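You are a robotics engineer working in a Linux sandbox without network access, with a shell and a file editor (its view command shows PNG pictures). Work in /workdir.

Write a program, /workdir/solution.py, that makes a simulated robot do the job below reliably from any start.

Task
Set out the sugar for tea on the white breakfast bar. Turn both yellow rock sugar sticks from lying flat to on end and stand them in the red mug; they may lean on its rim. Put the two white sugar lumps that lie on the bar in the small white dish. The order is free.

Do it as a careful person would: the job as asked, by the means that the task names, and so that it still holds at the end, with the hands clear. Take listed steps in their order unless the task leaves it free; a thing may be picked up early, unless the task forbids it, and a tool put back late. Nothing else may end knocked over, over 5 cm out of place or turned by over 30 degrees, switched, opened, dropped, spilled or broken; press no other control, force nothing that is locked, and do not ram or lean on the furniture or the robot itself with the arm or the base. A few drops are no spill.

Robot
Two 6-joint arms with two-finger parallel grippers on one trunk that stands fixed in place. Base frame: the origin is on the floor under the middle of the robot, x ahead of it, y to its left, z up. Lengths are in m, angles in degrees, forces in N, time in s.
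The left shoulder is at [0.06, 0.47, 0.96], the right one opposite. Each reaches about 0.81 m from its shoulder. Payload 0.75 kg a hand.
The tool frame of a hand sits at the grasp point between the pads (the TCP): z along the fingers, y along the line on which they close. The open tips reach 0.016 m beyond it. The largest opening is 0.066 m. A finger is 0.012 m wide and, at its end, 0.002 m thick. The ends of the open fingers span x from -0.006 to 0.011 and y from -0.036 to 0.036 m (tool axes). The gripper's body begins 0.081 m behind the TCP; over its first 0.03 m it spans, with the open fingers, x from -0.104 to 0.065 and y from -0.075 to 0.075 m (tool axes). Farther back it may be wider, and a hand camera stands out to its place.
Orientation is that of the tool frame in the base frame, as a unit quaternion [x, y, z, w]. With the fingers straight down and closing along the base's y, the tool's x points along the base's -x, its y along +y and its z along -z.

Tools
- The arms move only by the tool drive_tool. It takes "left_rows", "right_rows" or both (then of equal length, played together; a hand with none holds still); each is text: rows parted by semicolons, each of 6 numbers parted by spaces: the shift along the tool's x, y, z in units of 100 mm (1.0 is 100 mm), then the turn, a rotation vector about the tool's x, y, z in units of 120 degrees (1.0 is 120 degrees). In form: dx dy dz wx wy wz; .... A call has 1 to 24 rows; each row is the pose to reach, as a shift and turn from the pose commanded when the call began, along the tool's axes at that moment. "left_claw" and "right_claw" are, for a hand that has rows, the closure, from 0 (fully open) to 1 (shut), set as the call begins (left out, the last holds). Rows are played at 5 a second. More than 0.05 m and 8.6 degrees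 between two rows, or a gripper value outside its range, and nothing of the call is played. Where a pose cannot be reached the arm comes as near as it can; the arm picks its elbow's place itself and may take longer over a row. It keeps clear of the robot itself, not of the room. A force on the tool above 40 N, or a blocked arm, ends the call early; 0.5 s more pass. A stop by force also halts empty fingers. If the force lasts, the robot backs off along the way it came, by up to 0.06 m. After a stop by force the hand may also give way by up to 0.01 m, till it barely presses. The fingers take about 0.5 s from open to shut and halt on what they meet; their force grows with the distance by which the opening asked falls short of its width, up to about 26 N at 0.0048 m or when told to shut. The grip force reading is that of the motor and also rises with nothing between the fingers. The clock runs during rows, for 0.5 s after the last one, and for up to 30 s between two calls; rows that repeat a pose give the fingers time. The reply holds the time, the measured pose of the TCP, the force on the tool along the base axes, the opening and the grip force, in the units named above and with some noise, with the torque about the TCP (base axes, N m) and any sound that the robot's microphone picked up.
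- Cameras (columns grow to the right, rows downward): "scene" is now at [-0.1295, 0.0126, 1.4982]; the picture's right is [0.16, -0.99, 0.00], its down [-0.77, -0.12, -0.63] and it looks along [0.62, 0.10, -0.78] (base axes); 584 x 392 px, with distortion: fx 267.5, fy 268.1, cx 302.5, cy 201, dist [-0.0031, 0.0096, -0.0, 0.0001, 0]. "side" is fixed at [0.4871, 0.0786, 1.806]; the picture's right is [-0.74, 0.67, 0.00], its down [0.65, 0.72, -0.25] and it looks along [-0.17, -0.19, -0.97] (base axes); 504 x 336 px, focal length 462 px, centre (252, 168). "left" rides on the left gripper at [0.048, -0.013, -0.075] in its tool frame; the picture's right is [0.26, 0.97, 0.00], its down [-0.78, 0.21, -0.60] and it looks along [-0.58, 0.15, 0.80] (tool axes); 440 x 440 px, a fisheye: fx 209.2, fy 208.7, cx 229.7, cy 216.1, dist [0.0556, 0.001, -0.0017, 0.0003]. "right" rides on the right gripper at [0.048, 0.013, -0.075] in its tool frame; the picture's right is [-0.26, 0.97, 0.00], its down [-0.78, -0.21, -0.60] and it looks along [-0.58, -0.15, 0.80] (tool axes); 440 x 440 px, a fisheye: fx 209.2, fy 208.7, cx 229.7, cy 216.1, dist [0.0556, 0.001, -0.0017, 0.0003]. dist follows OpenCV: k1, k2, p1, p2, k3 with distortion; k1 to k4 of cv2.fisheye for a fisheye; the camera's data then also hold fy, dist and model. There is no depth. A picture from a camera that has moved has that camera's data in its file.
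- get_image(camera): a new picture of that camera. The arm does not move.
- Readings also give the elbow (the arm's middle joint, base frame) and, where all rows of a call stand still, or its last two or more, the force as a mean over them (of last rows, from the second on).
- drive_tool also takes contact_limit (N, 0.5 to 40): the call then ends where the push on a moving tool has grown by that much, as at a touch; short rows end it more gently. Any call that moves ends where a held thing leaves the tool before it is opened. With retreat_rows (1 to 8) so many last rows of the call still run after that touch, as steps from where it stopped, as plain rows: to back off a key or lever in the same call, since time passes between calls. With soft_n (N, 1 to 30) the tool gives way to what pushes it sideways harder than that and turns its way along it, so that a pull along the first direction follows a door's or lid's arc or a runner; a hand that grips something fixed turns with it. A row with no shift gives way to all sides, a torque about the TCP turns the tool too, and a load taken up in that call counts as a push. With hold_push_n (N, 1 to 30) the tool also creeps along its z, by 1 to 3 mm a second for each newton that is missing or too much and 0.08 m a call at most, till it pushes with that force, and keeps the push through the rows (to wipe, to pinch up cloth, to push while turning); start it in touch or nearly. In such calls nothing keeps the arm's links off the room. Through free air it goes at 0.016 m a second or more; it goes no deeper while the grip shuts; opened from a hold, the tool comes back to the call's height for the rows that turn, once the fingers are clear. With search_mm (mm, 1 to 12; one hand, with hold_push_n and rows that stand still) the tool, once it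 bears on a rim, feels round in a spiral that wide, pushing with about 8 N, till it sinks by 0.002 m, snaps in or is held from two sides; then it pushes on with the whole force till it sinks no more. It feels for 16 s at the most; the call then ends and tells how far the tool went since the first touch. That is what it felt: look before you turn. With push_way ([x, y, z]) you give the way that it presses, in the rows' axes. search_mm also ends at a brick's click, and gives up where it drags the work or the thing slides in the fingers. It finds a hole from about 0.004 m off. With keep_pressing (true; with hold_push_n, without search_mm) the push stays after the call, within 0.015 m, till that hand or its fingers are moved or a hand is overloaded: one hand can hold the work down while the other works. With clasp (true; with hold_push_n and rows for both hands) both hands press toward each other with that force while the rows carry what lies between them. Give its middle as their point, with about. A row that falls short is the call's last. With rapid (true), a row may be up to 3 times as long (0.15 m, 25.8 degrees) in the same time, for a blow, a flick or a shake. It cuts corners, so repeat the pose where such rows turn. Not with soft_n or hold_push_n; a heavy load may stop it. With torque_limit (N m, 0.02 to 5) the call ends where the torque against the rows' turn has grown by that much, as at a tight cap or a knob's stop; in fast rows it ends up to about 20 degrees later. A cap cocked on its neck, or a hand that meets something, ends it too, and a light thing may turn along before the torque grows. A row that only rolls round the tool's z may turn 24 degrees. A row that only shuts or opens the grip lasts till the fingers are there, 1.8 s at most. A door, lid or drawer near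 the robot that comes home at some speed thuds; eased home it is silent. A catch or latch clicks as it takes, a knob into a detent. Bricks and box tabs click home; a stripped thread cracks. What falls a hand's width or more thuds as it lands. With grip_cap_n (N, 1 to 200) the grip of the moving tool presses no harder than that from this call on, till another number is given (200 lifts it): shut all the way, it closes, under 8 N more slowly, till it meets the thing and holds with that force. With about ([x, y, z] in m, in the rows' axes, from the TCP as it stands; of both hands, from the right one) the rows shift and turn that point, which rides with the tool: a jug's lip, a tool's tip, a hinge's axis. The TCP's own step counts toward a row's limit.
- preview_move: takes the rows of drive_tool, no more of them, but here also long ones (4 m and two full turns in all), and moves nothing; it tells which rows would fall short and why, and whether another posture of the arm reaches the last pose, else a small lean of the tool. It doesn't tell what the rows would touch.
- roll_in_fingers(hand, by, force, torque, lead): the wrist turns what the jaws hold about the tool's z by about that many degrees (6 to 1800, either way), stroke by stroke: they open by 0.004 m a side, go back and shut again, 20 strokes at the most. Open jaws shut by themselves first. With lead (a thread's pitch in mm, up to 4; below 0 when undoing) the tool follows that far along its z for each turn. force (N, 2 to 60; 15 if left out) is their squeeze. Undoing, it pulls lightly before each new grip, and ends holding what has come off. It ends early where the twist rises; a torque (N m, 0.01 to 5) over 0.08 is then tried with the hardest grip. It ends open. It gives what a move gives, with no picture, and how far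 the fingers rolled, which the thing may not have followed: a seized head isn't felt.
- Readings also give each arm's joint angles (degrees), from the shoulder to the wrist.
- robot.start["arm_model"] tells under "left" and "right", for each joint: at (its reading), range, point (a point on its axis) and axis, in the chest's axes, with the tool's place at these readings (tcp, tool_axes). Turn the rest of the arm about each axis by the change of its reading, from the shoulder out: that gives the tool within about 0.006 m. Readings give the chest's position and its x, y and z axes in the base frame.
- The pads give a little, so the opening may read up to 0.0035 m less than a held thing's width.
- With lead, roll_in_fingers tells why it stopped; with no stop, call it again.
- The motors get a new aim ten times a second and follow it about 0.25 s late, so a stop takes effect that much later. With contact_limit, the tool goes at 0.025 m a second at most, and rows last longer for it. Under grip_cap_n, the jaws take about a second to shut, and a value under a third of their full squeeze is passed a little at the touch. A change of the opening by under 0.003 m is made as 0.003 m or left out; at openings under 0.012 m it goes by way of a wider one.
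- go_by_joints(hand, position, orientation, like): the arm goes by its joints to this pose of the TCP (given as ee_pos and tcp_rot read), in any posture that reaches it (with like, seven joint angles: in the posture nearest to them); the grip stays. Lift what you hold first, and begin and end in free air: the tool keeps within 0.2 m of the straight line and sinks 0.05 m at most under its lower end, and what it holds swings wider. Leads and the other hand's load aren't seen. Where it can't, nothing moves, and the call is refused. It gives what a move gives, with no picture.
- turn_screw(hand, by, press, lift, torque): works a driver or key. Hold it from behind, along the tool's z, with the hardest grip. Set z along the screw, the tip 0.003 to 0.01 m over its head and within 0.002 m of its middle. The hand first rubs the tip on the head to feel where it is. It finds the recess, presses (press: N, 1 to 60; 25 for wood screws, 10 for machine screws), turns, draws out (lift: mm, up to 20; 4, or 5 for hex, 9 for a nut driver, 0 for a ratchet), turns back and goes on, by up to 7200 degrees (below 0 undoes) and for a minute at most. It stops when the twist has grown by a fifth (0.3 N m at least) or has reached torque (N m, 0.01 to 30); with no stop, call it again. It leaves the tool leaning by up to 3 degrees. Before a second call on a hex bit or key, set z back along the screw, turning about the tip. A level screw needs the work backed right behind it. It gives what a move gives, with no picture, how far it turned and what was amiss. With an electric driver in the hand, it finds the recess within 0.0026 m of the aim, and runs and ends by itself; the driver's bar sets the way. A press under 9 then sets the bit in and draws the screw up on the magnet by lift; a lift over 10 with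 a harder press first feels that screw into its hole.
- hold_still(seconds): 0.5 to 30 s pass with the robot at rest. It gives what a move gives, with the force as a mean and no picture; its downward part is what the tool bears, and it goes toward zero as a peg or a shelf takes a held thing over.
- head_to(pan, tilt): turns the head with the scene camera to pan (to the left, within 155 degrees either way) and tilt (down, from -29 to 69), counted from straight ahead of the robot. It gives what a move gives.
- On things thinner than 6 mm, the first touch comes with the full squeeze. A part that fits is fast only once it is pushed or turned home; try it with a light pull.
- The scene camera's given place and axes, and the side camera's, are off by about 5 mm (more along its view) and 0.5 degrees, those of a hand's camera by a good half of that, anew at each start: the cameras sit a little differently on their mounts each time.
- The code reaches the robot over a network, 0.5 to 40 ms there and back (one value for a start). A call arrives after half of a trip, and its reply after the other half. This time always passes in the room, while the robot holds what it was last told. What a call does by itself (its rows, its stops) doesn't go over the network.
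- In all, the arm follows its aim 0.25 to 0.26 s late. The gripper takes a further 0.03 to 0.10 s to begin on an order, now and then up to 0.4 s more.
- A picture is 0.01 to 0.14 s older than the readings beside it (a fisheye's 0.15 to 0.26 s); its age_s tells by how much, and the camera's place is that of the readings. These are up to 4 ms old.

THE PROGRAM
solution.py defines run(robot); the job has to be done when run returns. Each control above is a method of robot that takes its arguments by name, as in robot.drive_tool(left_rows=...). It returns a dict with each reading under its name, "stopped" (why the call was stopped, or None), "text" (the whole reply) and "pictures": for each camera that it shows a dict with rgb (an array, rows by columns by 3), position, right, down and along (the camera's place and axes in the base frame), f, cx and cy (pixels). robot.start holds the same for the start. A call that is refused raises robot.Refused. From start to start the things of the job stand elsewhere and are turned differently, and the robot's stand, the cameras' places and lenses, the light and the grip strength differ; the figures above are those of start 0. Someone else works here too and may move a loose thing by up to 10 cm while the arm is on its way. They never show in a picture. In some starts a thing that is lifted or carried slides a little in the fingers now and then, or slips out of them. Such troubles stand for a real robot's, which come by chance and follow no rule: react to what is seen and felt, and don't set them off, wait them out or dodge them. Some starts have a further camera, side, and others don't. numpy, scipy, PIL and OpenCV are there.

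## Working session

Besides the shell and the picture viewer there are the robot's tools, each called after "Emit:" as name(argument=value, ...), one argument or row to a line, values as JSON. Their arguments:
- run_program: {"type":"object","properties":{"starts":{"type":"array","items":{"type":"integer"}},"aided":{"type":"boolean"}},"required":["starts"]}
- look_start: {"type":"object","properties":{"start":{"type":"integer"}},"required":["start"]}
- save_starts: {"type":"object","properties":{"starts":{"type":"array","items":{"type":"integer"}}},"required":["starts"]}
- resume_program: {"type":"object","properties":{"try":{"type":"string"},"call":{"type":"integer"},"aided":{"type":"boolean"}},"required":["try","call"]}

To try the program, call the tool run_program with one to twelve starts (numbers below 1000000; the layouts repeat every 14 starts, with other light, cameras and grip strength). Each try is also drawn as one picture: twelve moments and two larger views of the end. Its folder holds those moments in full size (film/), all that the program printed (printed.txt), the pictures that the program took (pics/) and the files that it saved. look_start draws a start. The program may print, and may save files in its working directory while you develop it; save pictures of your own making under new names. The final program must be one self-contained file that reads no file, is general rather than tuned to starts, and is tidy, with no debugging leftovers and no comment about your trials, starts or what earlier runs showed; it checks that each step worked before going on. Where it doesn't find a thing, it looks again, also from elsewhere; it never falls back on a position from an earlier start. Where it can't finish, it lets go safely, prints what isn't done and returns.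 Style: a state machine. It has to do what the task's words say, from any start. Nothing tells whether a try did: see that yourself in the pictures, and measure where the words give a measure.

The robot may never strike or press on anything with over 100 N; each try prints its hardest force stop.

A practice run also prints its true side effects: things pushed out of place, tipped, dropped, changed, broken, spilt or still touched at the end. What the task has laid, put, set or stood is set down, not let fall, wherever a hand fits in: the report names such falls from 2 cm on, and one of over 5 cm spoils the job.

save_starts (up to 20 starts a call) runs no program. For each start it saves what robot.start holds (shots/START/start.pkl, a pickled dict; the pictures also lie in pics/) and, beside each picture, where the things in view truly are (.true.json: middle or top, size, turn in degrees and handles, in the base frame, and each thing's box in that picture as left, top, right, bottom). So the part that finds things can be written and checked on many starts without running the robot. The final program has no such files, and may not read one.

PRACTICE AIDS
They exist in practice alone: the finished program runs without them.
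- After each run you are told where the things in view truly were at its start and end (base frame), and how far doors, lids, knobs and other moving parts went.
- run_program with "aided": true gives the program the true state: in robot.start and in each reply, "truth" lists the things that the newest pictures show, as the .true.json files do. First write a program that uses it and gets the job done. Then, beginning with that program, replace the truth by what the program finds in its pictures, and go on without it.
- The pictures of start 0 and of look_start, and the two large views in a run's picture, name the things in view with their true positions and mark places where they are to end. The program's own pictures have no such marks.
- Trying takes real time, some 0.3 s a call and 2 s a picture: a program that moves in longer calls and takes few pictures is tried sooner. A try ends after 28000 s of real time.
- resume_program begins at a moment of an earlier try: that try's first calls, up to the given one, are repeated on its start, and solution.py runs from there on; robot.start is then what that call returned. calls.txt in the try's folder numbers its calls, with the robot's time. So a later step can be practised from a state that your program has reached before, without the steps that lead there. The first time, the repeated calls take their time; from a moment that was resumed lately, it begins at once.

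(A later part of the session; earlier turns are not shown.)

Emit:
run_program(
  starts=[0,1,2,3,4,5],
  aided=true,
)

```text
start 0: the program ran to its end; ended at 266 s after 143 calls; force stops 0; side effects: none; picture: runs/011_start0/film.png
truly, at the start (base frame, m): rock sugar stick middle [0.384, -0.16, 0.903], turned -90.0 degrees; mug top [0.488, -0.239, 0.901], turned -29.0 degrees; rock sugar stick middle [0.436, -0.116, 0.903], turned 89.0 degrees; sugar lump middle [0.405, -0.078, 0.902], turned 27.0 degrees; ground walnut dish middle [0.491, 0.091, 0.911], turned 144.0 degrees; sugar lump middle [0.395, 0.023, 0.902], turned 10.0 degrees; mug middle [0.504, -0.248, 0.938], turned -29.0 degrees
truly, at the end (base frame, m): rock sugar stick middle [0.5, -0.226, 0.97], turned 150.0 degrees; mug top [0.488, -0.239, 0.901], turned -29.0 degrees; rock sugar stick middle [0.485, -0.24, 0.97], turned 147.0 degrees; sugar lump middle [0.48, 0.101, 0.906], turned 48.0 degrees; ground walnut dish middle [0.492, 0.091, 0.911], turned 144.0 degrees; sugar lump middle [0.502, 0.084, 0.906], turned 48.0 degrees; mug middle [0.504, -0.248, 0.938], turned -29.0 degrees
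 look right m-HOHOss step [-0.1 -0.2 -0. ] [('stick', [476.0, -94.0])]
[66 t=119] grasp right 4
     plan 4 ('right', 8.6, False) 1.9s
     68 look right --HOHOs- step [0.  0.5 0.5] 
     71 descend cost 8.6 final False tilt 20 left [-0.4  0.3  0.1] q [43, 43, 54, -15, 69, 49]
[75 t=133] carry right 4
[75 t=133] set_down right 4
     78 descend cost 7.7 final False tilt 20 left [-0.3 -0.4  1. ] q [38, 44, 51, 19, 89, -104]
[81 t=148] survey right 4
     83 look head mdHOHOss step [0.9 0.3 0.7] 
[83 t=152] choose right 4
     plan 5 ('right', 0.9, True) 0.4s
[83 t=152] inspect right 5
     85 look right -dHOHOss step [ 0.2  1.2 -0.2] 
[85 t=158] grasp right 5
     plan 5 ('right', 0.9, True) 0.3s
     87 look right --HOHOss step [0.5 0.9 1. ] 
     93 descend cost 0.9 final True tilt 25 left [-1.1  0.9 -0.6] q [57, 10, 110, -28, 49, -105]
[97 t=172] carry right 5
     101 look right m-HOHO-HA step [-0.7  0.9 -2. ] 
     101 look head ?dHOHOsHA step [-0.   0.7  0.6] 
[101 t=180] set_down right 5
     103 descend cost 0.5 final True tilt 65 left [0.1 0.1 0.7] q [12, 6, 116, 89, 41, -111]
[106 t=193] confirm right 5
     107 look right --HOHO-HO step [-0.1 -0.1  0.8] 
     109 look right m-HOHOsHO step [-0.5  0.2 -1.5] 
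[109 t=198] survey right 5
     111 look head mdHOHOsHO step [0.9 0.6 0.8] 
[111 t=202] choose right 5
     plan 4 ('right', 0.7, True) 1.7s
[111 t=202] inspect right 4
     113 look right -dHOHOsHO step [-0.9  0.5  3.9] 
[113 t=210] grasp right 4
     plan 4 ('right', 0.7, True) 0.8s
     115 look right --HOHOsHO step [-0.1  0.5 -0.3] 
     121 descend cost 0.7 final True tilt 25 left [-0.5  0.9 -2. ] q [57, 41, 60, -25, 82, -82]
[125 t=226] carry right 4
     128 look right m-HOHOHAHO step [ 0.5  0.1 -1.2] 
     128 look head ?dHOHOHAHO step [0.4 0.3 0.5] 
[128 t=231] set_down right 4
     132 descend cost 0.5 final True tilt 65 left [ 0.5  0.2 -0.1] q [10, 2, 121, 88, 43, -113]
[135 t=247] confirm right 4
     136 look right --HOHOHOHO step [-0.2 -0.1  0.3] 
     138 look right ?-HOHOHOHO step [-0.  -0.1  0.1] 
[138 t=252] survey right 4
     140 look head ?dHOHOHOHO step [0.5 0.1 0.3] 
[140 t=256] search right 4
     142 look right m-HOHOHOHO step [ 0.   0.  -0.1] [('mug', [484.0, -239.0])]
[142 t=261] choose right 4
Done: both sticks stand in the mug and both lumps lie in the dish.
rest [[0.01, -0.008, 0.012], [-0.01, 0.008, 0.012], [[-0.007, -0.012, 0.006], [-0.007, -0.012, 0.144]], [[0.013, 0.008, 0.006], [0.013, 0.008, 0.144]]] t 266.5

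start 1: the program ran to its end; ended at 367 s after 169 calls; force stops 0; side effects: none; picture: runs/011_start1/film.png
truly, at the start (base frame, m): rock sugar stick middle [0.497, -0.132, 0.903], turned -88.0 degrees; mug top [0.675, -0.133, 0.901], turned -105.0 degrees; rock sugar stick middle [0.504, -0.022, 0.903], turned 94.0 degrees; sugar lump middle [0.453, 0.141, 0.902], turned 79.0 degrees; ground walnut dish middle [0.697, 0.087, 0.911], turned -6.0 degrees; sugar lump middle [0.475, 0.06, 0.902], turned 172.0 degrees; mug middle [0.67, -0.151, 0.938], turned -105.0 degrees
truly, at the end (base frame, m): rock sugar stick middle [0.684, -0.129, 0.97], turned 132.0 degrees; mug top [0.675, -0.133, 0.901], turned -105.0 degrees; rock sugar stick middle [0.655, -0.133, 0.97], turned 104.0 degrees; sugar lump middle [0.712, 0.078, 0.906], turned 61.0 degrees; ground walnut dish middle [0.695, 0.088, 0.911], turned -8.0 degrees; sugar lump middle [0.691, 0.091, 0.906], turned 149.0 degrees
    100 look right --HOHOs- step [-0.1  0.2 -1.2] 
     103 descend cost 1.0 final True tilt 25 left [-0.1  0.6  0.1] q [46, 26, 86, -22, 51, -125]
[107 t=236] carry right 4
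     111 look right m-HOHOHA- step [-0.1 -1.7  1.6] 
     111 look head --HOHOHA- step [-0. -0. -0.] 
[111 t=246] set_down right 4
     115 descend cost 0.5 final True tilt 65 left [ 0.3 -0.1 -1.1] q [23, 40, 62, 53, 23, -60]
[118 t=262] confirm right 4
     119 look right --HOHOHO- step [ 0.5  0.1 -0.4] 
     121 look right m-HOHOHO- step [ 0.2  0.9 -0.9] 
[121 t=266] survey right 4
     123 look head --HOHOHO- step [0. 0. 0.] 
[123 t=271] choose right 4
     plan 5 ('right', 9.8, False) 5.1s
[123 t=271] inspect right 5
     125 look right --HOHOHOs step [ 0.4 -0.6  2.1] 
[125 t=283] grasp right 5
     plan 5 ('right', 9.7, False) 2.9s
     127 look right --HOHOHOs step [-0.2  0.3 -0.2] 
     130 descend cost 9.7 final False tilt 20 left [-0.2 -0.3 -1.1] q [52, 46, 49, -15, 71, 51]
[134 t=298] carry right 5
[134 t=298] set_down right 5
     136 descend cost 8.1 final False tilt 20 left [ 0.  -0.1  1.2] q [57, 37, 66, -20, 80, 100]
[139 t=309] survey right 5
     141 look head --HOHOHOs step [ 2.   0.5 -1.6] 
[141 t=314] choose right 5
     plan 5 ('right', 0.7, True) 0.6s
[141 t=314] inspect right 5
     143 look right --HOHOHOs step [-0.1 -0.5 -0.8] 
[143 t=321] grasp right 5
     plan 5 ('right', 0.7, True) 0.7s
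     145 look right --HOHOHO? step [-0.   0.1  0.2] 
[145 t=324] inspect right 5
     147 look right --HOHOHOs step [-0.1  0.   0.4] [('stick', [425.0, -165.0])]
[147 t=327] grasp right 5
     plan 5 ('right', 0.6, True) 0.7s
     149 look right --HOHOHOs step [ 0.3  0.5 -1.1] 
     151 descend cost 0.6 final True tilt 30 left [-0.8  0.6  0.6] q [21, 42, 60, 26, 93, 59]
[155 t=339] carry right 5
     158 look right mdHOHOHOHA step [-0.7 -0.6  5.1] 
     158 look head --HOHOHOHA step [0.2 0.1 0.2] 
[158 t=344] set_down right 5
     161 descend cost 0.4 final True tilt 60 left [-0.1  0.2 -0.2] q [35, 36, 65, -43, 27, 50]
[164 t=359] confirm right 5
     165 look right --HOHOHOHO step [-0.2  0.3 -0.5] 
     167 look right mdHOHOHOHO step [ 0.9  0.1 -0.6] 
[167 t=362] survey right 5
     169 look head --HOHOHOHO step [0. 0. 0.] 
[169 t=367] choose right 5
Done: both sticks stand in the mug and both lumps lie in the dish.
rest [[0.011, -0.007, 0.012], [-0.011, 0.007, 0.012], [[0.014, 0.007, 0.006], [0.014, 0.007, 0.144]], [[-0.015, 0.001, 0.006], [-0.015, 0.001, 0.144]]] t 366.9

start 2: the program ran to its end; ended at 361 s after 169 calls; force stops 0; side effects: none; picture: runs/011_start2/film.png
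truly, at the start (base frame, m): rock sugar stick middle [0.484, -0.156, 0.903], turned 171.0 degrees; mug top [0.622, -0.146, 0.901], turned -101.0 degrees; rock sugar stick middle [0.38, -0.104, 0.903], turned -106.0 degrees; sugar lump middle [0.528, -0.14, 0.902], turned -124.0 degrees; ground walnut dish middle [0.583, 0.048, 0.911], turned -134.0 degrees; sugar lump middle [0.39, 0.115, 0.902], turned 122.0 degrees; mug middle [0.619, -0.164, 0.938], turned -101.0 degrees
truly, at the end (base frame, m): rock sugar stick middle [0.632, -0.138, 0.97], turned 149.0 degrees; mug top [0.622, -0.146, 0.901], turned -101.0 degrees; rock sugar stick middle [0.379, -0.096, 0.903], turned -114.0 degrees; sugar lump middle [0.572, 0.043, 0.906], turned -127.0 degrees; ground walnut dish middle [0.581, 0.046, 0.911], turned -133.0 degrees; sugar lump middle [0.594, 0.035, 0.906], turned 142.0 degrees
ok right --HOHOss step [0.4 0.4 0.1] [('stick', [420.0, -110.0])]
[114 t=244] choose right 4
     plan 4 ('right', 1.0, True) 0.8s
[114 t=244] inspect right 4
     117 look right -dHOHOs- step [ 0.5 -0.1 -1.5] 
[117 t=253] grasp right 4
     plan 4 ('right', 1.0, True) 0.7s
     119 look right --HOHOs- step [-0.1  0.5  0.1] 
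     122 descend cost 1.0 final True tilt 25 left [ 0.6 -0.2 -0.8] q [46, 11, 109, -25, 45, -118]
[126 t=267] carry right 4
     130 look right m-HOHOHA- step [ 0.5 -0.4  1.5] 
     130 look head --HOHOHA? step [0.  0.  0.1] 
[130 t=277] set_down right 4
     133 descend cost 0.5 final True tilt 65 left [-1.   0.4  0.2] q [20, 35, 70, 69, 38, -83]
[136 t=294] confirm right 4
     137 look right --HOHOHO- step [-0.2  0.2  0.1] 
     139 look right mdHOHOHO- step [0.  0.3 0.2] [('dish', [584.0, 45.0])]
[139 t=297] survey right 4
     141 look head --HOHOHOs step [0.  0.3 0.1] 
[141 t=303] choose right 4
     plan 5 ('right', 0.8, True) 1.6s
[141 t=303] inspect right 5
     144 look right -dHOHOHOs step [-0.  -1.2 -0.5] 
[144 t=312] grasp right 5
     plan 5 ('right', 0.8, True) 0.7s
     146 look right --HOHOHOs step [-0.1  0.4 -0. ] 
     149 descend cost 0.8 final True tilt 25 left [ 0.1 -0.3 -0.8] q [63, 24, 90, -27, 64, -90]
   !! call 152 drive_tool STOPPED stopped in row 6 (right hand): the held thing left the tool; the commanded pose is now the measured one | time: 325.6 / left_ee_pos: [0.2452, 0.5074, 1.151] / left_tcp_rot: [-0.069, 0.982, -0.002, 0.175] / left_contact_force: [-0.2, 0.8, -0.4] / left_mean force: [-0.1, -0.09, 0.16] / left_wrist_torque: [0.02, -0.05
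grasp: stopped in row 6 (right hand): the held thing left the tool; the commanded pose is now the measured one
[153 t=326] recover right 5
[154 t=326] carry right 5
     158 look right m-HOHOHOHA step [0.5 0.1 0.7] 
     158 look head --HOHOHOHA step [0.  0.  0.1] 
[158 t=336] set_down right 5
     161 descend cost 0.5 final True tilt 65 left [-0.1 -0.8 -0. ] q [19, 30, 80, 74, 38, -90]
[164 t=353] confirm right 5
     165 look right --HOHOHOHO step [-0.2  0.2  0. ] 
     167 look right mdHOHOHOHO step [-0.2 -0.   0.7] [('dish', [582.0, 44.0])]
[167 t=356] survey right 5
     169 look head --HOHOHOHO step [0. 0. 0.] 
[169 t=361] choose right 5
Done: both sticks stand in the mug and both lumps lie in the dish.
rest [[0.01, -0.009, 0.012], [-0.009, -0.009, 0.012], [[0.012, 0.007, 0.006], [0.012, 0.007, 0.144]], [[-0.013, -0.008, 0.006], [-0.013, -0.008, 0.144]]] t 360.9

start 3: the program ran to its end; ended at 245 s after 139 calls; force stops 0; side effects: none; picture: runs/011_start3/film.png
truly, at the start (base frame, m): rock sugar stick middle [0.483, -0.229, 0.903], turned 159.0 degrees; mug top [0.594, -0.219, 0.901], turned 78.0 degrees; rock sugar stick middle [0.39, -0.193, 0.903], turned 8.0 degrees; sugar lump middle [0.439, 0.073, 0.902], turned -174.0 degrees; ground walnut dish middle [0.573, 0.048, 0.911], turned 101.0 degrees; sugar lump middle [0.46, 0.005, 0.902], turned -82.0 degrees; mug middle [0.598, -0.201, 0.938], turned 78.0 degrees
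truly, at the end (base frame, m): rock sugar stick middle [0.559, -0.247, 0.97], turned 143.0 degrees; mug top [0.569, -0.232, 0.901], turned 83.0 degrees; rock sugar stick middle [0.584, -0.225, 0.97], turned 97.0 degrees; sugar lump middle [0.584, 0.036, 0.906], turned -129.0 degrees; ground walnut dish middle [0.57, 0.049, 0.911], turned 102.0 degrees; sugar lump middle [0.564, 0.055, 0.906], turned -41.0 degrees
look right --HOHOs- step [-2.9  0.5 -3.5] 
     65 descend cost 0.8 final True tilt 25 left [-0.5 -0.8  0.3] q [24, 12, 109, 30, 56, 89]
[69 t=120] carry right 4
     72 look right m-HOHOHA- step [0.9 0.2 2.1] 
     72 look head mdHOHOHAs step [ 0.9  0.  -0. ] 
[72 t=123] set_down right 4
     78 descend cost 0.5 final True tilt 65 left [ 0.2 -1.6 -1.1] q [37, 24, 91, -80, 39, 98]
[81 t=140] confirm right 4
     82 look right --HOHOHO- step [-0.2  0.3 -0.3] 
     84 look right m-HOHOHO- step [ 0.6 -0.4 -0.1] 
[84 t=143] survey right 4
     86 look head mdHOHOHOs step [0.8 0.5 0.7] 
[86 t=147] choose right 4
     plan 5 ('right', 5.8, True) 0.2s
[86 t=147] inspect right 5
     89 look right -dHOHOHOs step [-0.4  1.3 -0.8] [('dish', [568.0, 41.0])]
[89 t=155] grasp right 5
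     plan 5 ('right', 5.9, True) 0.2s
     91 look right m-HOHOHOs step [ 0.5 -0.  -0.4] [('mug', [586.0, -220.0])]
     plan 5 ('right', 8.4, False) 1.9s
     97 descend cost 8.4 final False tilt 0 left [-1.7  0.8 -1. ] q [27, 25, 85, 0, 71, -43]
[101 t=172] carry right 5
[101 t=172] set_down right 5
     104 descend cost 7.8 final False tilt 0 left [ 0.  -0.5 -0.6] q [32, 21, 91, 0, 68, -128]
[107 t=185] survey right 5
     109 look head mdHOHOHOs step [ 1.5  0.1 -1.9] 
[109 t=189] choose right 5
     plan 5 ('right', 0.8, True) 0.6s
[109 t=189] inspect right 5
     111 look right -dHOHOHOs step [ 1.7  1.5 -0. ] [('dish', [563.0, 42.0])]
[111 t=195] grasp right 5
     plan 5 ('right', 0.8, True) 0.7s
     113 look right --HOHOHOs step [0.2 0.7 0.4] 
     116 descend cost 0.8 final True tilt 25 left [-0.3  0.7 -0.2] q [51, 10, 112, -30, 53, -92]
[120 t=207] carry right 5
     124 look right ?-HOHOHOHA step [-0.3 -0.6 -0.3] 
     124 look head mdHOHOHOHA step [ 2.1  0.9 -2. ] 
     127 look right mdHOHOHOHA step [-1.2  0.   4.4] 
     127 look head mdHOHOHOHA step [ 1.   0.5 -0.6] 
[127 t=222] set_down right 5
     131 descend cost 0.5 final True tilt 65 left [-0.4 -0.2  0.2] q [12, 18, 99, 84, 38, -103]
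[134 t=237] confirm right 5
     135 look right --HOHOHOHO step [ 0.2 -0.3 -2.4] 
     137 look right ??HOHOHOHO step [ 0.   0.  -0.1] 
[137 t=240] survey right 5
     139 look head mdHOHOHOHO step [0.4 0.1 0.7] [('mug', [565.0, -233.0])]
[139 t=245] choose right 5
Done: both sticks stand in the mug and both lumps lie in the dish.
rest [[0.01, -0.008, 0.012], [-0.009, 0.008, 0.012], [[0.013, 0.004, 0.006], [0.013, 0.004, 0.144]], [[-0.013, -0.007, 0.006], [-0.013, -0.007, 0.144]]] t 245.4

start 4: the program ran to its end; ended at 237 s after 129 calls; force stops 0; side effects: none; picture: runs/011_start4/film.png
truly, at the start (base frame, m): rock sugar stick middle [0.423, -0.271, 0.903], turned 74.0 degrees; mug top [0.595, -0.331, 0.901], turned -72.0 degrees; rock sugar stick middle [0.317, -0.144, 0.903], turned 178.0 degrees; sugar lump middle [0.271, -0.109, 0.902], turned 41.0 degrees; ground walnut dish middle [0.526, -0.133, 0.911], turned 67.0 degrees; sugar lump middle [0.304, -0.02, 0.902], turned -9.0 degrees; mug middle [0.601, -0.349, 0.938], turned -72.0 degrees
truly, at the end (base frame, m): rock sugar stick middle [0.605, -0.328, 0.97], turned 155.0 degrees; mug top [0.595, -0.331, 0.901], turned -73.0 degrees; rock sugar stick middle [0.579, -0.334, 0.97], turned 135.0 degrees; sugar lump middle [0.539, -0.122, 0.906], turned 37.0 degrees; ground walnut dish middle [0.526, -0.133, 0.911], turned 67.0 degrees; sugar lump middle [0.518, -0.139, 0.906], turned -52.0 degrees; mug middle [0.601, -0.349, 0.938], turned -73.0 degrees
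st 0.3 final True tilt 10 left [ 0.6 -0.5  0.2] q [37, 38, 59, 0, 72, 0]
[65 t=124] confirm right 3
     66 look right -dHOHO-- step [-0.4  0.3 -0.8] 
     68 look right mdHOHO-- step [ 0.1 -0.2  1.7] 
[68 t=126] survey right 3
     70 look head mdHOHOss step [0.4 0.3 1. ] 
[70 t=131] choose right 3
     plan 4 ('right', 2.1, True) 0.4s
[70 t=131] inspect right 4
     72 look right mdHOHOs- step [-0.3 -0.6 -1. ] 
[72 t=135] grasp right 4
     plan 4 ('right', 2.1, True) 0.4s
     74 look right --HOHOs- step [-0.   0.4  0.1] 
     77 descend cost 2.1 final True tilt 0 left [0.2 0.6 0.2] q [25, 24, 84, 0, 72, 40]
[81 t=147] carry right 4
     85 look right m-HOHOHAs step [-0.4  0.6 -2. ] 
     85 look head mdHOHOHAs step [0.4 0.2 1.1] 
[85 t=154] set_down right 4
     88 descend cost 0.8 final True tilt 90 left [ 0.1  0.5 -0.1] q [-4, 31, 90, 101, 73, -123]
[91 t=167] confirm right 4
     92 look right --HOHOHO- step [ 0.5 -0.4  1. ] 
     94 look right m?HOHOHO- step [-0.1  0.1 -1.1] 
[94 t=170] survey right 4
     96 look head ?dHOHOHOs step [0.3 0.  0.6] 
[96 t=174] search right 4
     98 look right LO-HOHOHO- step [0.2 0.  0.8] 
     100 look right mdHOHOHO- step [-0.   0.4 -0.6] [('mug', [590.0, -316.0])]
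[100 t=181] choose right 4
     plan 5 ('right', 0.5, True) 1.0s
[100 t=181] inspect right 5
     102 look right -dHOHOHOs step [ 0.2 -0.4  1.3] 
[102 t=187] grasp right 5
     plan 5 ('right', 0.5, True) 0.3s
     104 look right --HOHOHOs step [-0.  -0.   0.1] 
     106 descend cost 0.5 final True tilt 20 left [ 0.1  0.5 -1. ] q [60, 35, 69, -9, 94, -28]
[110 t=197] carry right 5
     113 look right mdHOHOHOHA step [-0.8  0.6 -1.1] [('dish', [517.0, -121.0])]
     113 look head ?dHOHOHOHA step [ 0.4 -0.3  0.4] 
[113 t=202] set_down right 5
     116 descend cost 0.5 final True tilt 70 left [-0.1  0.   0.8] q [1, 13, 109, 95, 41, -116]
[119 t=217] confirm right 5
     120 look right --HOHOHOHO step [ 0.3 -0.6  0.3] 
     122 look right mdHOHOHOHO step [-0.4  0.1 -0.7] 
[122 t=220] survey right 5
     124 look head ?dHOHOHOHO step [0.4 0.1 0.5] 
[124 t=225] search right 5
     126 look right LO-HOHOHOHO step [ 0.5 -0.   0.5] 
     128 look right m-HOHOHOHO step [ 0.  -0.1 -0.9] [('mug', [588.0, -317.0])]
[128 t=232] choose right 5
Done: both sticks stand in the mug and both lumps lie in the dish.
rest [[0.01, 0.008, 0.012], [-0.01, -0.008, 0.012], [[0.014, 0.004, 0.006], [0.014, 0.004, 0.144]], [[-0.014, -0.005, 0.006], [-0.014, -0.005, 0.144]]] t 236.6

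start 5: the program ran to its end; ended at 194 s after 115 calls; force stops 0; side effects: none; picture: runs/011_start5/film.png
truly, at the start (base frame, m): rock sugar stick middle [0.406, -0.197, 0.903], turned -106.0 degrees; mug top [0.47, -0.305, 0.901], turned -40.0 degrees; rock sugar stick middle [0.284, -0.224, 0.903], turned 3.0 degrees; sugar lump middle [0.367, -0.027, 0.902], turned 175.0 degrees; ground walnut dish middle [0.575, -0.084, 0.911], turned 15.0 degrees; sugar lump middle [0.355, -0.098, 0.902], turned -44.0 degrees; mug middle [0.484, -0.317, 0.938], turned -40.0 degrees
truly, at the end (base frame, m): rock sugar stick middle [0.456, -0.309, 0.97], turned 143.0 degrees; mug top [0.47, -0.305, 0.901], turned -40.0 degrees; rock sugar stick middle [0.302, -0.28, 0.903], turned 13.0 degrees; sugar lump middle [0.564, -0.092, 0.906], turned 126.0 degrees; ground walnut dish middle [0.571, -0.086, 0.911], turned 14.0 degrees; sugar lump middle [0.584, -0.077, 0.906], turned -56.0 degrees; mug middle [0.484, -0.317, 0.938], turned -40.0 degrees
     59 look head mdHOHOss step [-0.1 -0.8  0.8] 
[59 t=100] choose right 3
     plan 4 ('right', 0.8, True) 0.4s
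[59 t=100] inspect right 4
     61 look right --HOHOss step [-1.3 -0.9 -2.5] 
[61 t=105] grasp right 4
     plan 4 ('right', 0.8, True) 0.3s
     63 look right --HOHOs- step [-0.7 -0.5 -0.8] 
     66 descend cost 0.8 final True tilt 25 left [ 0.2 -0.4 -0.9] q [27, -8, 133, 31, 48, 95]
[70 t=116] carry right 4
   !! call 71 drive_tool STOPPED stopped in row 9 (right hand): the held thing left the tool; the commanded pose is now the measured one | time: 119.3 / left_ee_pos: [0.2491, 0.5, 1.1476] / left_tcp_rot: [-0.11, 0.978, -0.02, 0.174] / left_contact_force: [0.9, 1.0, 1.0] / left_wrist_torque: [0.0, 0.04, 0.01] / left_grip_width: 0.066 / left_finger_fo
carry: stopped in row 9 (right hand): the held thing left the tool; the commanded pose is now the measured one
[72 t=120] recover right 4
[73 t=120] carry right 4
     76 look right m-HOHOHA- step [ 2.5  1.6 -0.3] 
     76 look head mdHOHOHAs step [0.4 0.7 0.2] 
[76 t=124] set_down right 4
     82 descend cost 0.5 final True tilt 65 left [-0.   0.2 -0.2] q [4, 1, 123, 89, 43, -113]
[85 t=140] confirm right 4
     86 look right --HOHOHO- step [-0.2  0.7  2.1] 
     88 look right mdHOHOHOs step [ 1.  -0.6 -3.2] [('dish', [405.0, -161.0])]
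[88 t=145] survey right 4
     90 look head mdHOHOHOs step [0.8 0.2 0.5] [('dish', [576.0, -87.0])]
[90 t=149] choose right 4
     plan 5 ('right', 0.8, True) 0.5s
[90 t=149] inspect right 5
     92 look right -dHOHOHOs step [-0.8 -0.6  3.7] 
[92 t=155] grasp right 5
     plan 5 ('right', 0.8, True) 0.4s
     94 look right --HOHOHOs step [-0.2  0.3 -0.5] 
     96 descend cost 0.8 final True tilt 25 left [ 0.2  0.  -1.1] q [52, 13, 106, -29, 55, -96]
[100 t=165] carry right 5
     104 look right m-HOHOHOHA step [ 0.8 -0.  -1.8] 
     104 look head mdHOHOHOHA step [0.5 0.5 0.4] 
[104 t=173] set_down right 5
     107 descend cost 0.5 final True tilt 65 left [ 0.4 -0.7 -0.8] q [2, -4, 128, 88, 45, -114]
[110 t=186] confirm right 5
     111 look right --HOHOHOHO step [-0.   0.3  1.4] 
     113 look right mdHOHOHOHO step [ 0.3 -0.6 -0.4] 
[113 t=190] survey right 5
     115 look head mdHOHOHOHO step [ 0.3 -0.   1. ] 
[115 t=194] choose right 5
Done: both sticks stand in the mug and both lumps lie in the dish.
rest [[0.011, 0.007, 0.012], [-0.01, -0.008, 0.012], [[0.013, 0.007, 0.006], [0.013, 0.007, 0.144]], [[-0.013, -0.005, 0.006], [-0.013, -0.005, 0.144]]] t 194.0
```

```bash
cd /workdir && ls -la . src dev runs | head -120 && wc -l src/*.py && cat dev/build.sh dev/wrap.py dev/load.py
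```

```text
.:
total 116
drwxr-xr-x  8 agent agent  4096 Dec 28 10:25 .
drwxr-xr-x 22 root  root   4096 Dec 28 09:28 ..
drwxr-xr-x  2 agent agent  4096 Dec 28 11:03 dev
drwxr-xr-x  2 agent agent  4096 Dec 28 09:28 pics
drwxr-xr-x 16 agent agent  4096 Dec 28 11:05 runs
drwxr-xr-x 70 agent agent  4096 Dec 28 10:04 shots
-rw-r--r--  1 agent agent 85323 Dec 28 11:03 solution.py
drwxr-xr-x  2 agent agent  4096 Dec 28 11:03 src
drwxr-xr-x  3 agent agent  4096 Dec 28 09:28 start0

dev:
total 84
drwxr-xr-x 2 agent agent 4096 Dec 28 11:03 .
drwxr-xr-x 8 agent agent 4096 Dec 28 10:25 ..
-rw-r--r-- 1 agent agent 3615 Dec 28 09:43 base.py
-rwxr-xr-x 1 agent agent  219 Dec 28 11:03 build.sh
-rw-r--r-- 1 agent agent 1136 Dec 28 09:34 cam.py
-rw-r--r-- 1 agent agent 1110 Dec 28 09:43 exp1.py
-rw-r--r-- 1 agent agent  815 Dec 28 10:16 exp2.py
-rw-r--r-- 1 agent agent  399 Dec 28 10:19 exp3.py
-rw-r--r-- 1 agent agent 4429 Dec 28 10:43 exp4.py
-rw-r--r-- 1 agent agent  248 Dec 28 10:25 load.py
-rw-r--r-- 1 agent agent  788 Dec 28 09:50 mont.py
-rw-r--r-- 1 agent agent 7335 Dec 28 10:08 see.py
-rw-r--r-- 1 agent agent 2133 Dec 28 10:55 t_plan.py
-rw-r--r-- 1 agent agent 1181 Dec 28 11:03 t_plan2.py
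-rw-r--r-- 1 agent agent 1482 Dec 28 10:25 t_scene.py
-rw-r--r-- 1 agent agent 2046 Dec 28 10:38 t_world.py
-rw-r--r-- 1 agent agent 2494 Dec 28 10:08 truepose.py
-rw-r--r-- 1 agent agent 1809 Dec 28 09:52 view.py
-rw-r--r-- 1 agent agent 3257 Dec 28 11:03 wrap.py

runs:
total 64
drwxr-xr-x 16 agent agent 4096 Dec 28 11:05 .
drwxr-xr-x  8 agent agent 4096 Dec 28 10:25 ..
drwxr-xr-x  4 agent agent 4096 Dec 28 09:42 003_start0
drwxr-xr-x  4 agent agent 4096 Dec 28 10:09 004_start0
drwxr-xr-x  4 agent agent 4096 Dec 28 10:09 004_start10
drwxr-xr-x  4 agent agent 4096 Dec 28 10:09 004_start13
drwxr-xr-x  4 agent agent 4096 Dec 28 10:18 007_start0
drwxr-xr-x  4 agent agent 4096 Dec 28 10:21 008_start10
drwxr-xr-x  4 agent agent 4096 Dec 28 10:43 009_start13
drwxr-xr-x  4 agent agent 4096 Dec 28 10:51 010_start13
drwxr-xr-x  4 agent agent 4096 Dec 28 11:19 011_start0
drwxr-xr-x  4 agent agent 4096 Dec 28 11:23 011_start1
drwxr-xr-x  4 agent agent 4096 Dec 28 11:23 011_start2
drwxr-xr-x  4 agent agent 4096 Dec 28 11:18 011_start3
drwxr-xr-x  4 agent agent 4096 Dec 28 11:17 011_start4
drwxr-xr-x  4 agent agent 4096 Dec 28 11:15 011_start5

src:
total 104
drwxr-xr-x 2 agent agent  4096 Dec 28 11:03 .
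drwxr-xr-x 8 agent agent  4096 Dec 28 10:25 ..
-rw-r--r-- 1 agent agent  5976 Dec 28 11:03 a_geometry.py
-rw-r--r-- 1 agent agent 20874 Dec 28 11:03 b_vision.py
-rw-r--r-- 1 agent agent 15266 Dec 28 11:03 c_world.py
-rw-r--r-- 1 agent agent  5754 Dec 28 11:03 d_arm.py
-rw-r--r-- 1 agent agent 20876 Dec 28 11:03 e_plan.py
-rw-r--r-- 1 agent agent 13320 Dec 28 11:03 f_job.py
  152 src/a_geometry.py
  421 src/b_vision.py
  305 src/c_world.py
  118 src/d_arm.py
  381 src/e_plan.py
  281 src/f_job.py
 1658 total
#!/bin/sh
cd /workdir
if [ "$1" = final ]; then cat src/[a-y]_*.py > solution.py; else cat src/[a-y]_*.py dev/wrap.py > solution.py; fi
python3 -c "import ast;ast.parse(open('solution.py').read())" && wc -l solution.py


# ---- development only
import pickle as _pickle, time as _time, traceback as _tb, copy as _copy
np.set_printoptions(precision=1, suppress=True, linewidth=220)
class _Spy:
    def __init__(s, robot):
        s._r = robot; s.start = robot.start; s.Refused = robot.Refused; s.log = [('start', {}, dict(robot.start))]; s.n = 0; s.t = 0; s.state = None
    def __getattr__(s, name):
        f = getattr(s._r, name)
        def call(**k):
            s.n += 1
            r = f(**k); s.log.append((name, k, r)); s.t = r.get('time', s.t)
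            if r.get('stopped'): print('   !! call', s.n, name, 'STOPPED', r['stopped'], '|', r['text'][:200].replace('\n', ' / '))
            if 'short' in r.get('text', ''): print('   !! call', s.n, [l for l in r['text'].split('\n') if 'short' in l])
            return r
        return call
def _trace(cls, name, before=None, after=None):
    f = getattr(cls, name)
    def g(self, *a, **k):
        t0 = _time.process_time(); c = before(self, *a, **k) if before else None
        r = f(self, *a, **k)
        if after: after(self, r, c, _time.process_time() - t0, *a, **k)
        return r
    g.__name__ = name; setattr(cls, name, g)
def _enter(name):
    def f(job):
        SPY.state = name; SPY.job = job
        print('[%d t=%.0f] %s' % (SPY.n, SPY.t, name), job.planner.arm.hand if job.planner else '', job.world.things.index(job.piece) if job.piece else '')
    return f
for _n in 'survey search choose inspect grasp carry set_down confirm recover back_off'.split():
    if hasattr(Job, _n): _trace(Job, _n, _enter(_n))
def _obs(W, r, c, dt, v):
    print('     %d look %s' % (SPY.n, v.hand or 'head'), ''.join(t.kind[0] if t in r[0] else '?' if t.place == 'bar' and W.in_view(v, t) else '-' if t.place == 'bar' else t.place[:2].upper() for t in W.things),
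          'step', (v.pos - c) * 1000, [(t.kind, (W.xy(t) * 1000).round().tolist()) for t in r[1]] or '')
_trace(World, 'observe', lambda W, v: v.pos.copy(), _obs)
def _tv(job, v, c, dt, head=False):
    SPY.log.append(('note', dict(n=SPY.n, state=SPY.state, hand=job.planner and job.arm.hand, pose=job.planner and job.arm.pose, cam=(v.pos, v.axes), x=job.world.x.copy(),
        things=[(t.place, t.rest) for t in job.world.things], piece=job.piece and job.world.things.index(job.piece), hold=job.hold and (job.hold.pos, job.hold.axes, job.hold.width)), None))
_trace(Job, 'take_view', None, _tv)
def _desc(job, r, c, dt, st, *a):
    q = job.arm.posture
    print('     %d descend cost %.1f final %s tilt %.0f left %s q %s' % (SPY.n, st.cost, st.final, np.arccos(-st.axes[2, 2]) / DEG, (job.arm.pose[0] - st.pos) * 1000, (q / DEG).round().astype(int).tolist()))
_trace(Job, 'descend', None, _desc)
_trace(Job, 'plan_grasp', None, lambda job, r, c, dt, piece, pl: print('     plan', job.world.things.index(piece), r and (r[0].arm.hand, round(float(r[1].cost), 1), r[1].final), '%.1fs' % dt))
_run = run
def run(robot):
    global SPY
    SPY = _Spy(robot)
    try: _run(SPY)
    except Exception: print(_tb.format_exc())
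    finally:
        _pickle.dump(SPY.log, open('log.pkl', 'wb')); W = SPY.job.world
        print('rest', [None if t.rest is None else (t.rest[::2] if t.kind == 'stick' else t.rest).round(3).tolist() for t in W.pieces], 't', SPY.t)
import glob,sys,pickle,json,os,time
for f in sorted(glob.glob('/workdir/src/[a-y]_*.py')): exec(compile(open(f).read(),f,'exec'))
sys.path.insert(0,'/workdir/dev'); from mont import mont
np.set_printoptions(precision=1,suppress=True,linewidth=220)
```

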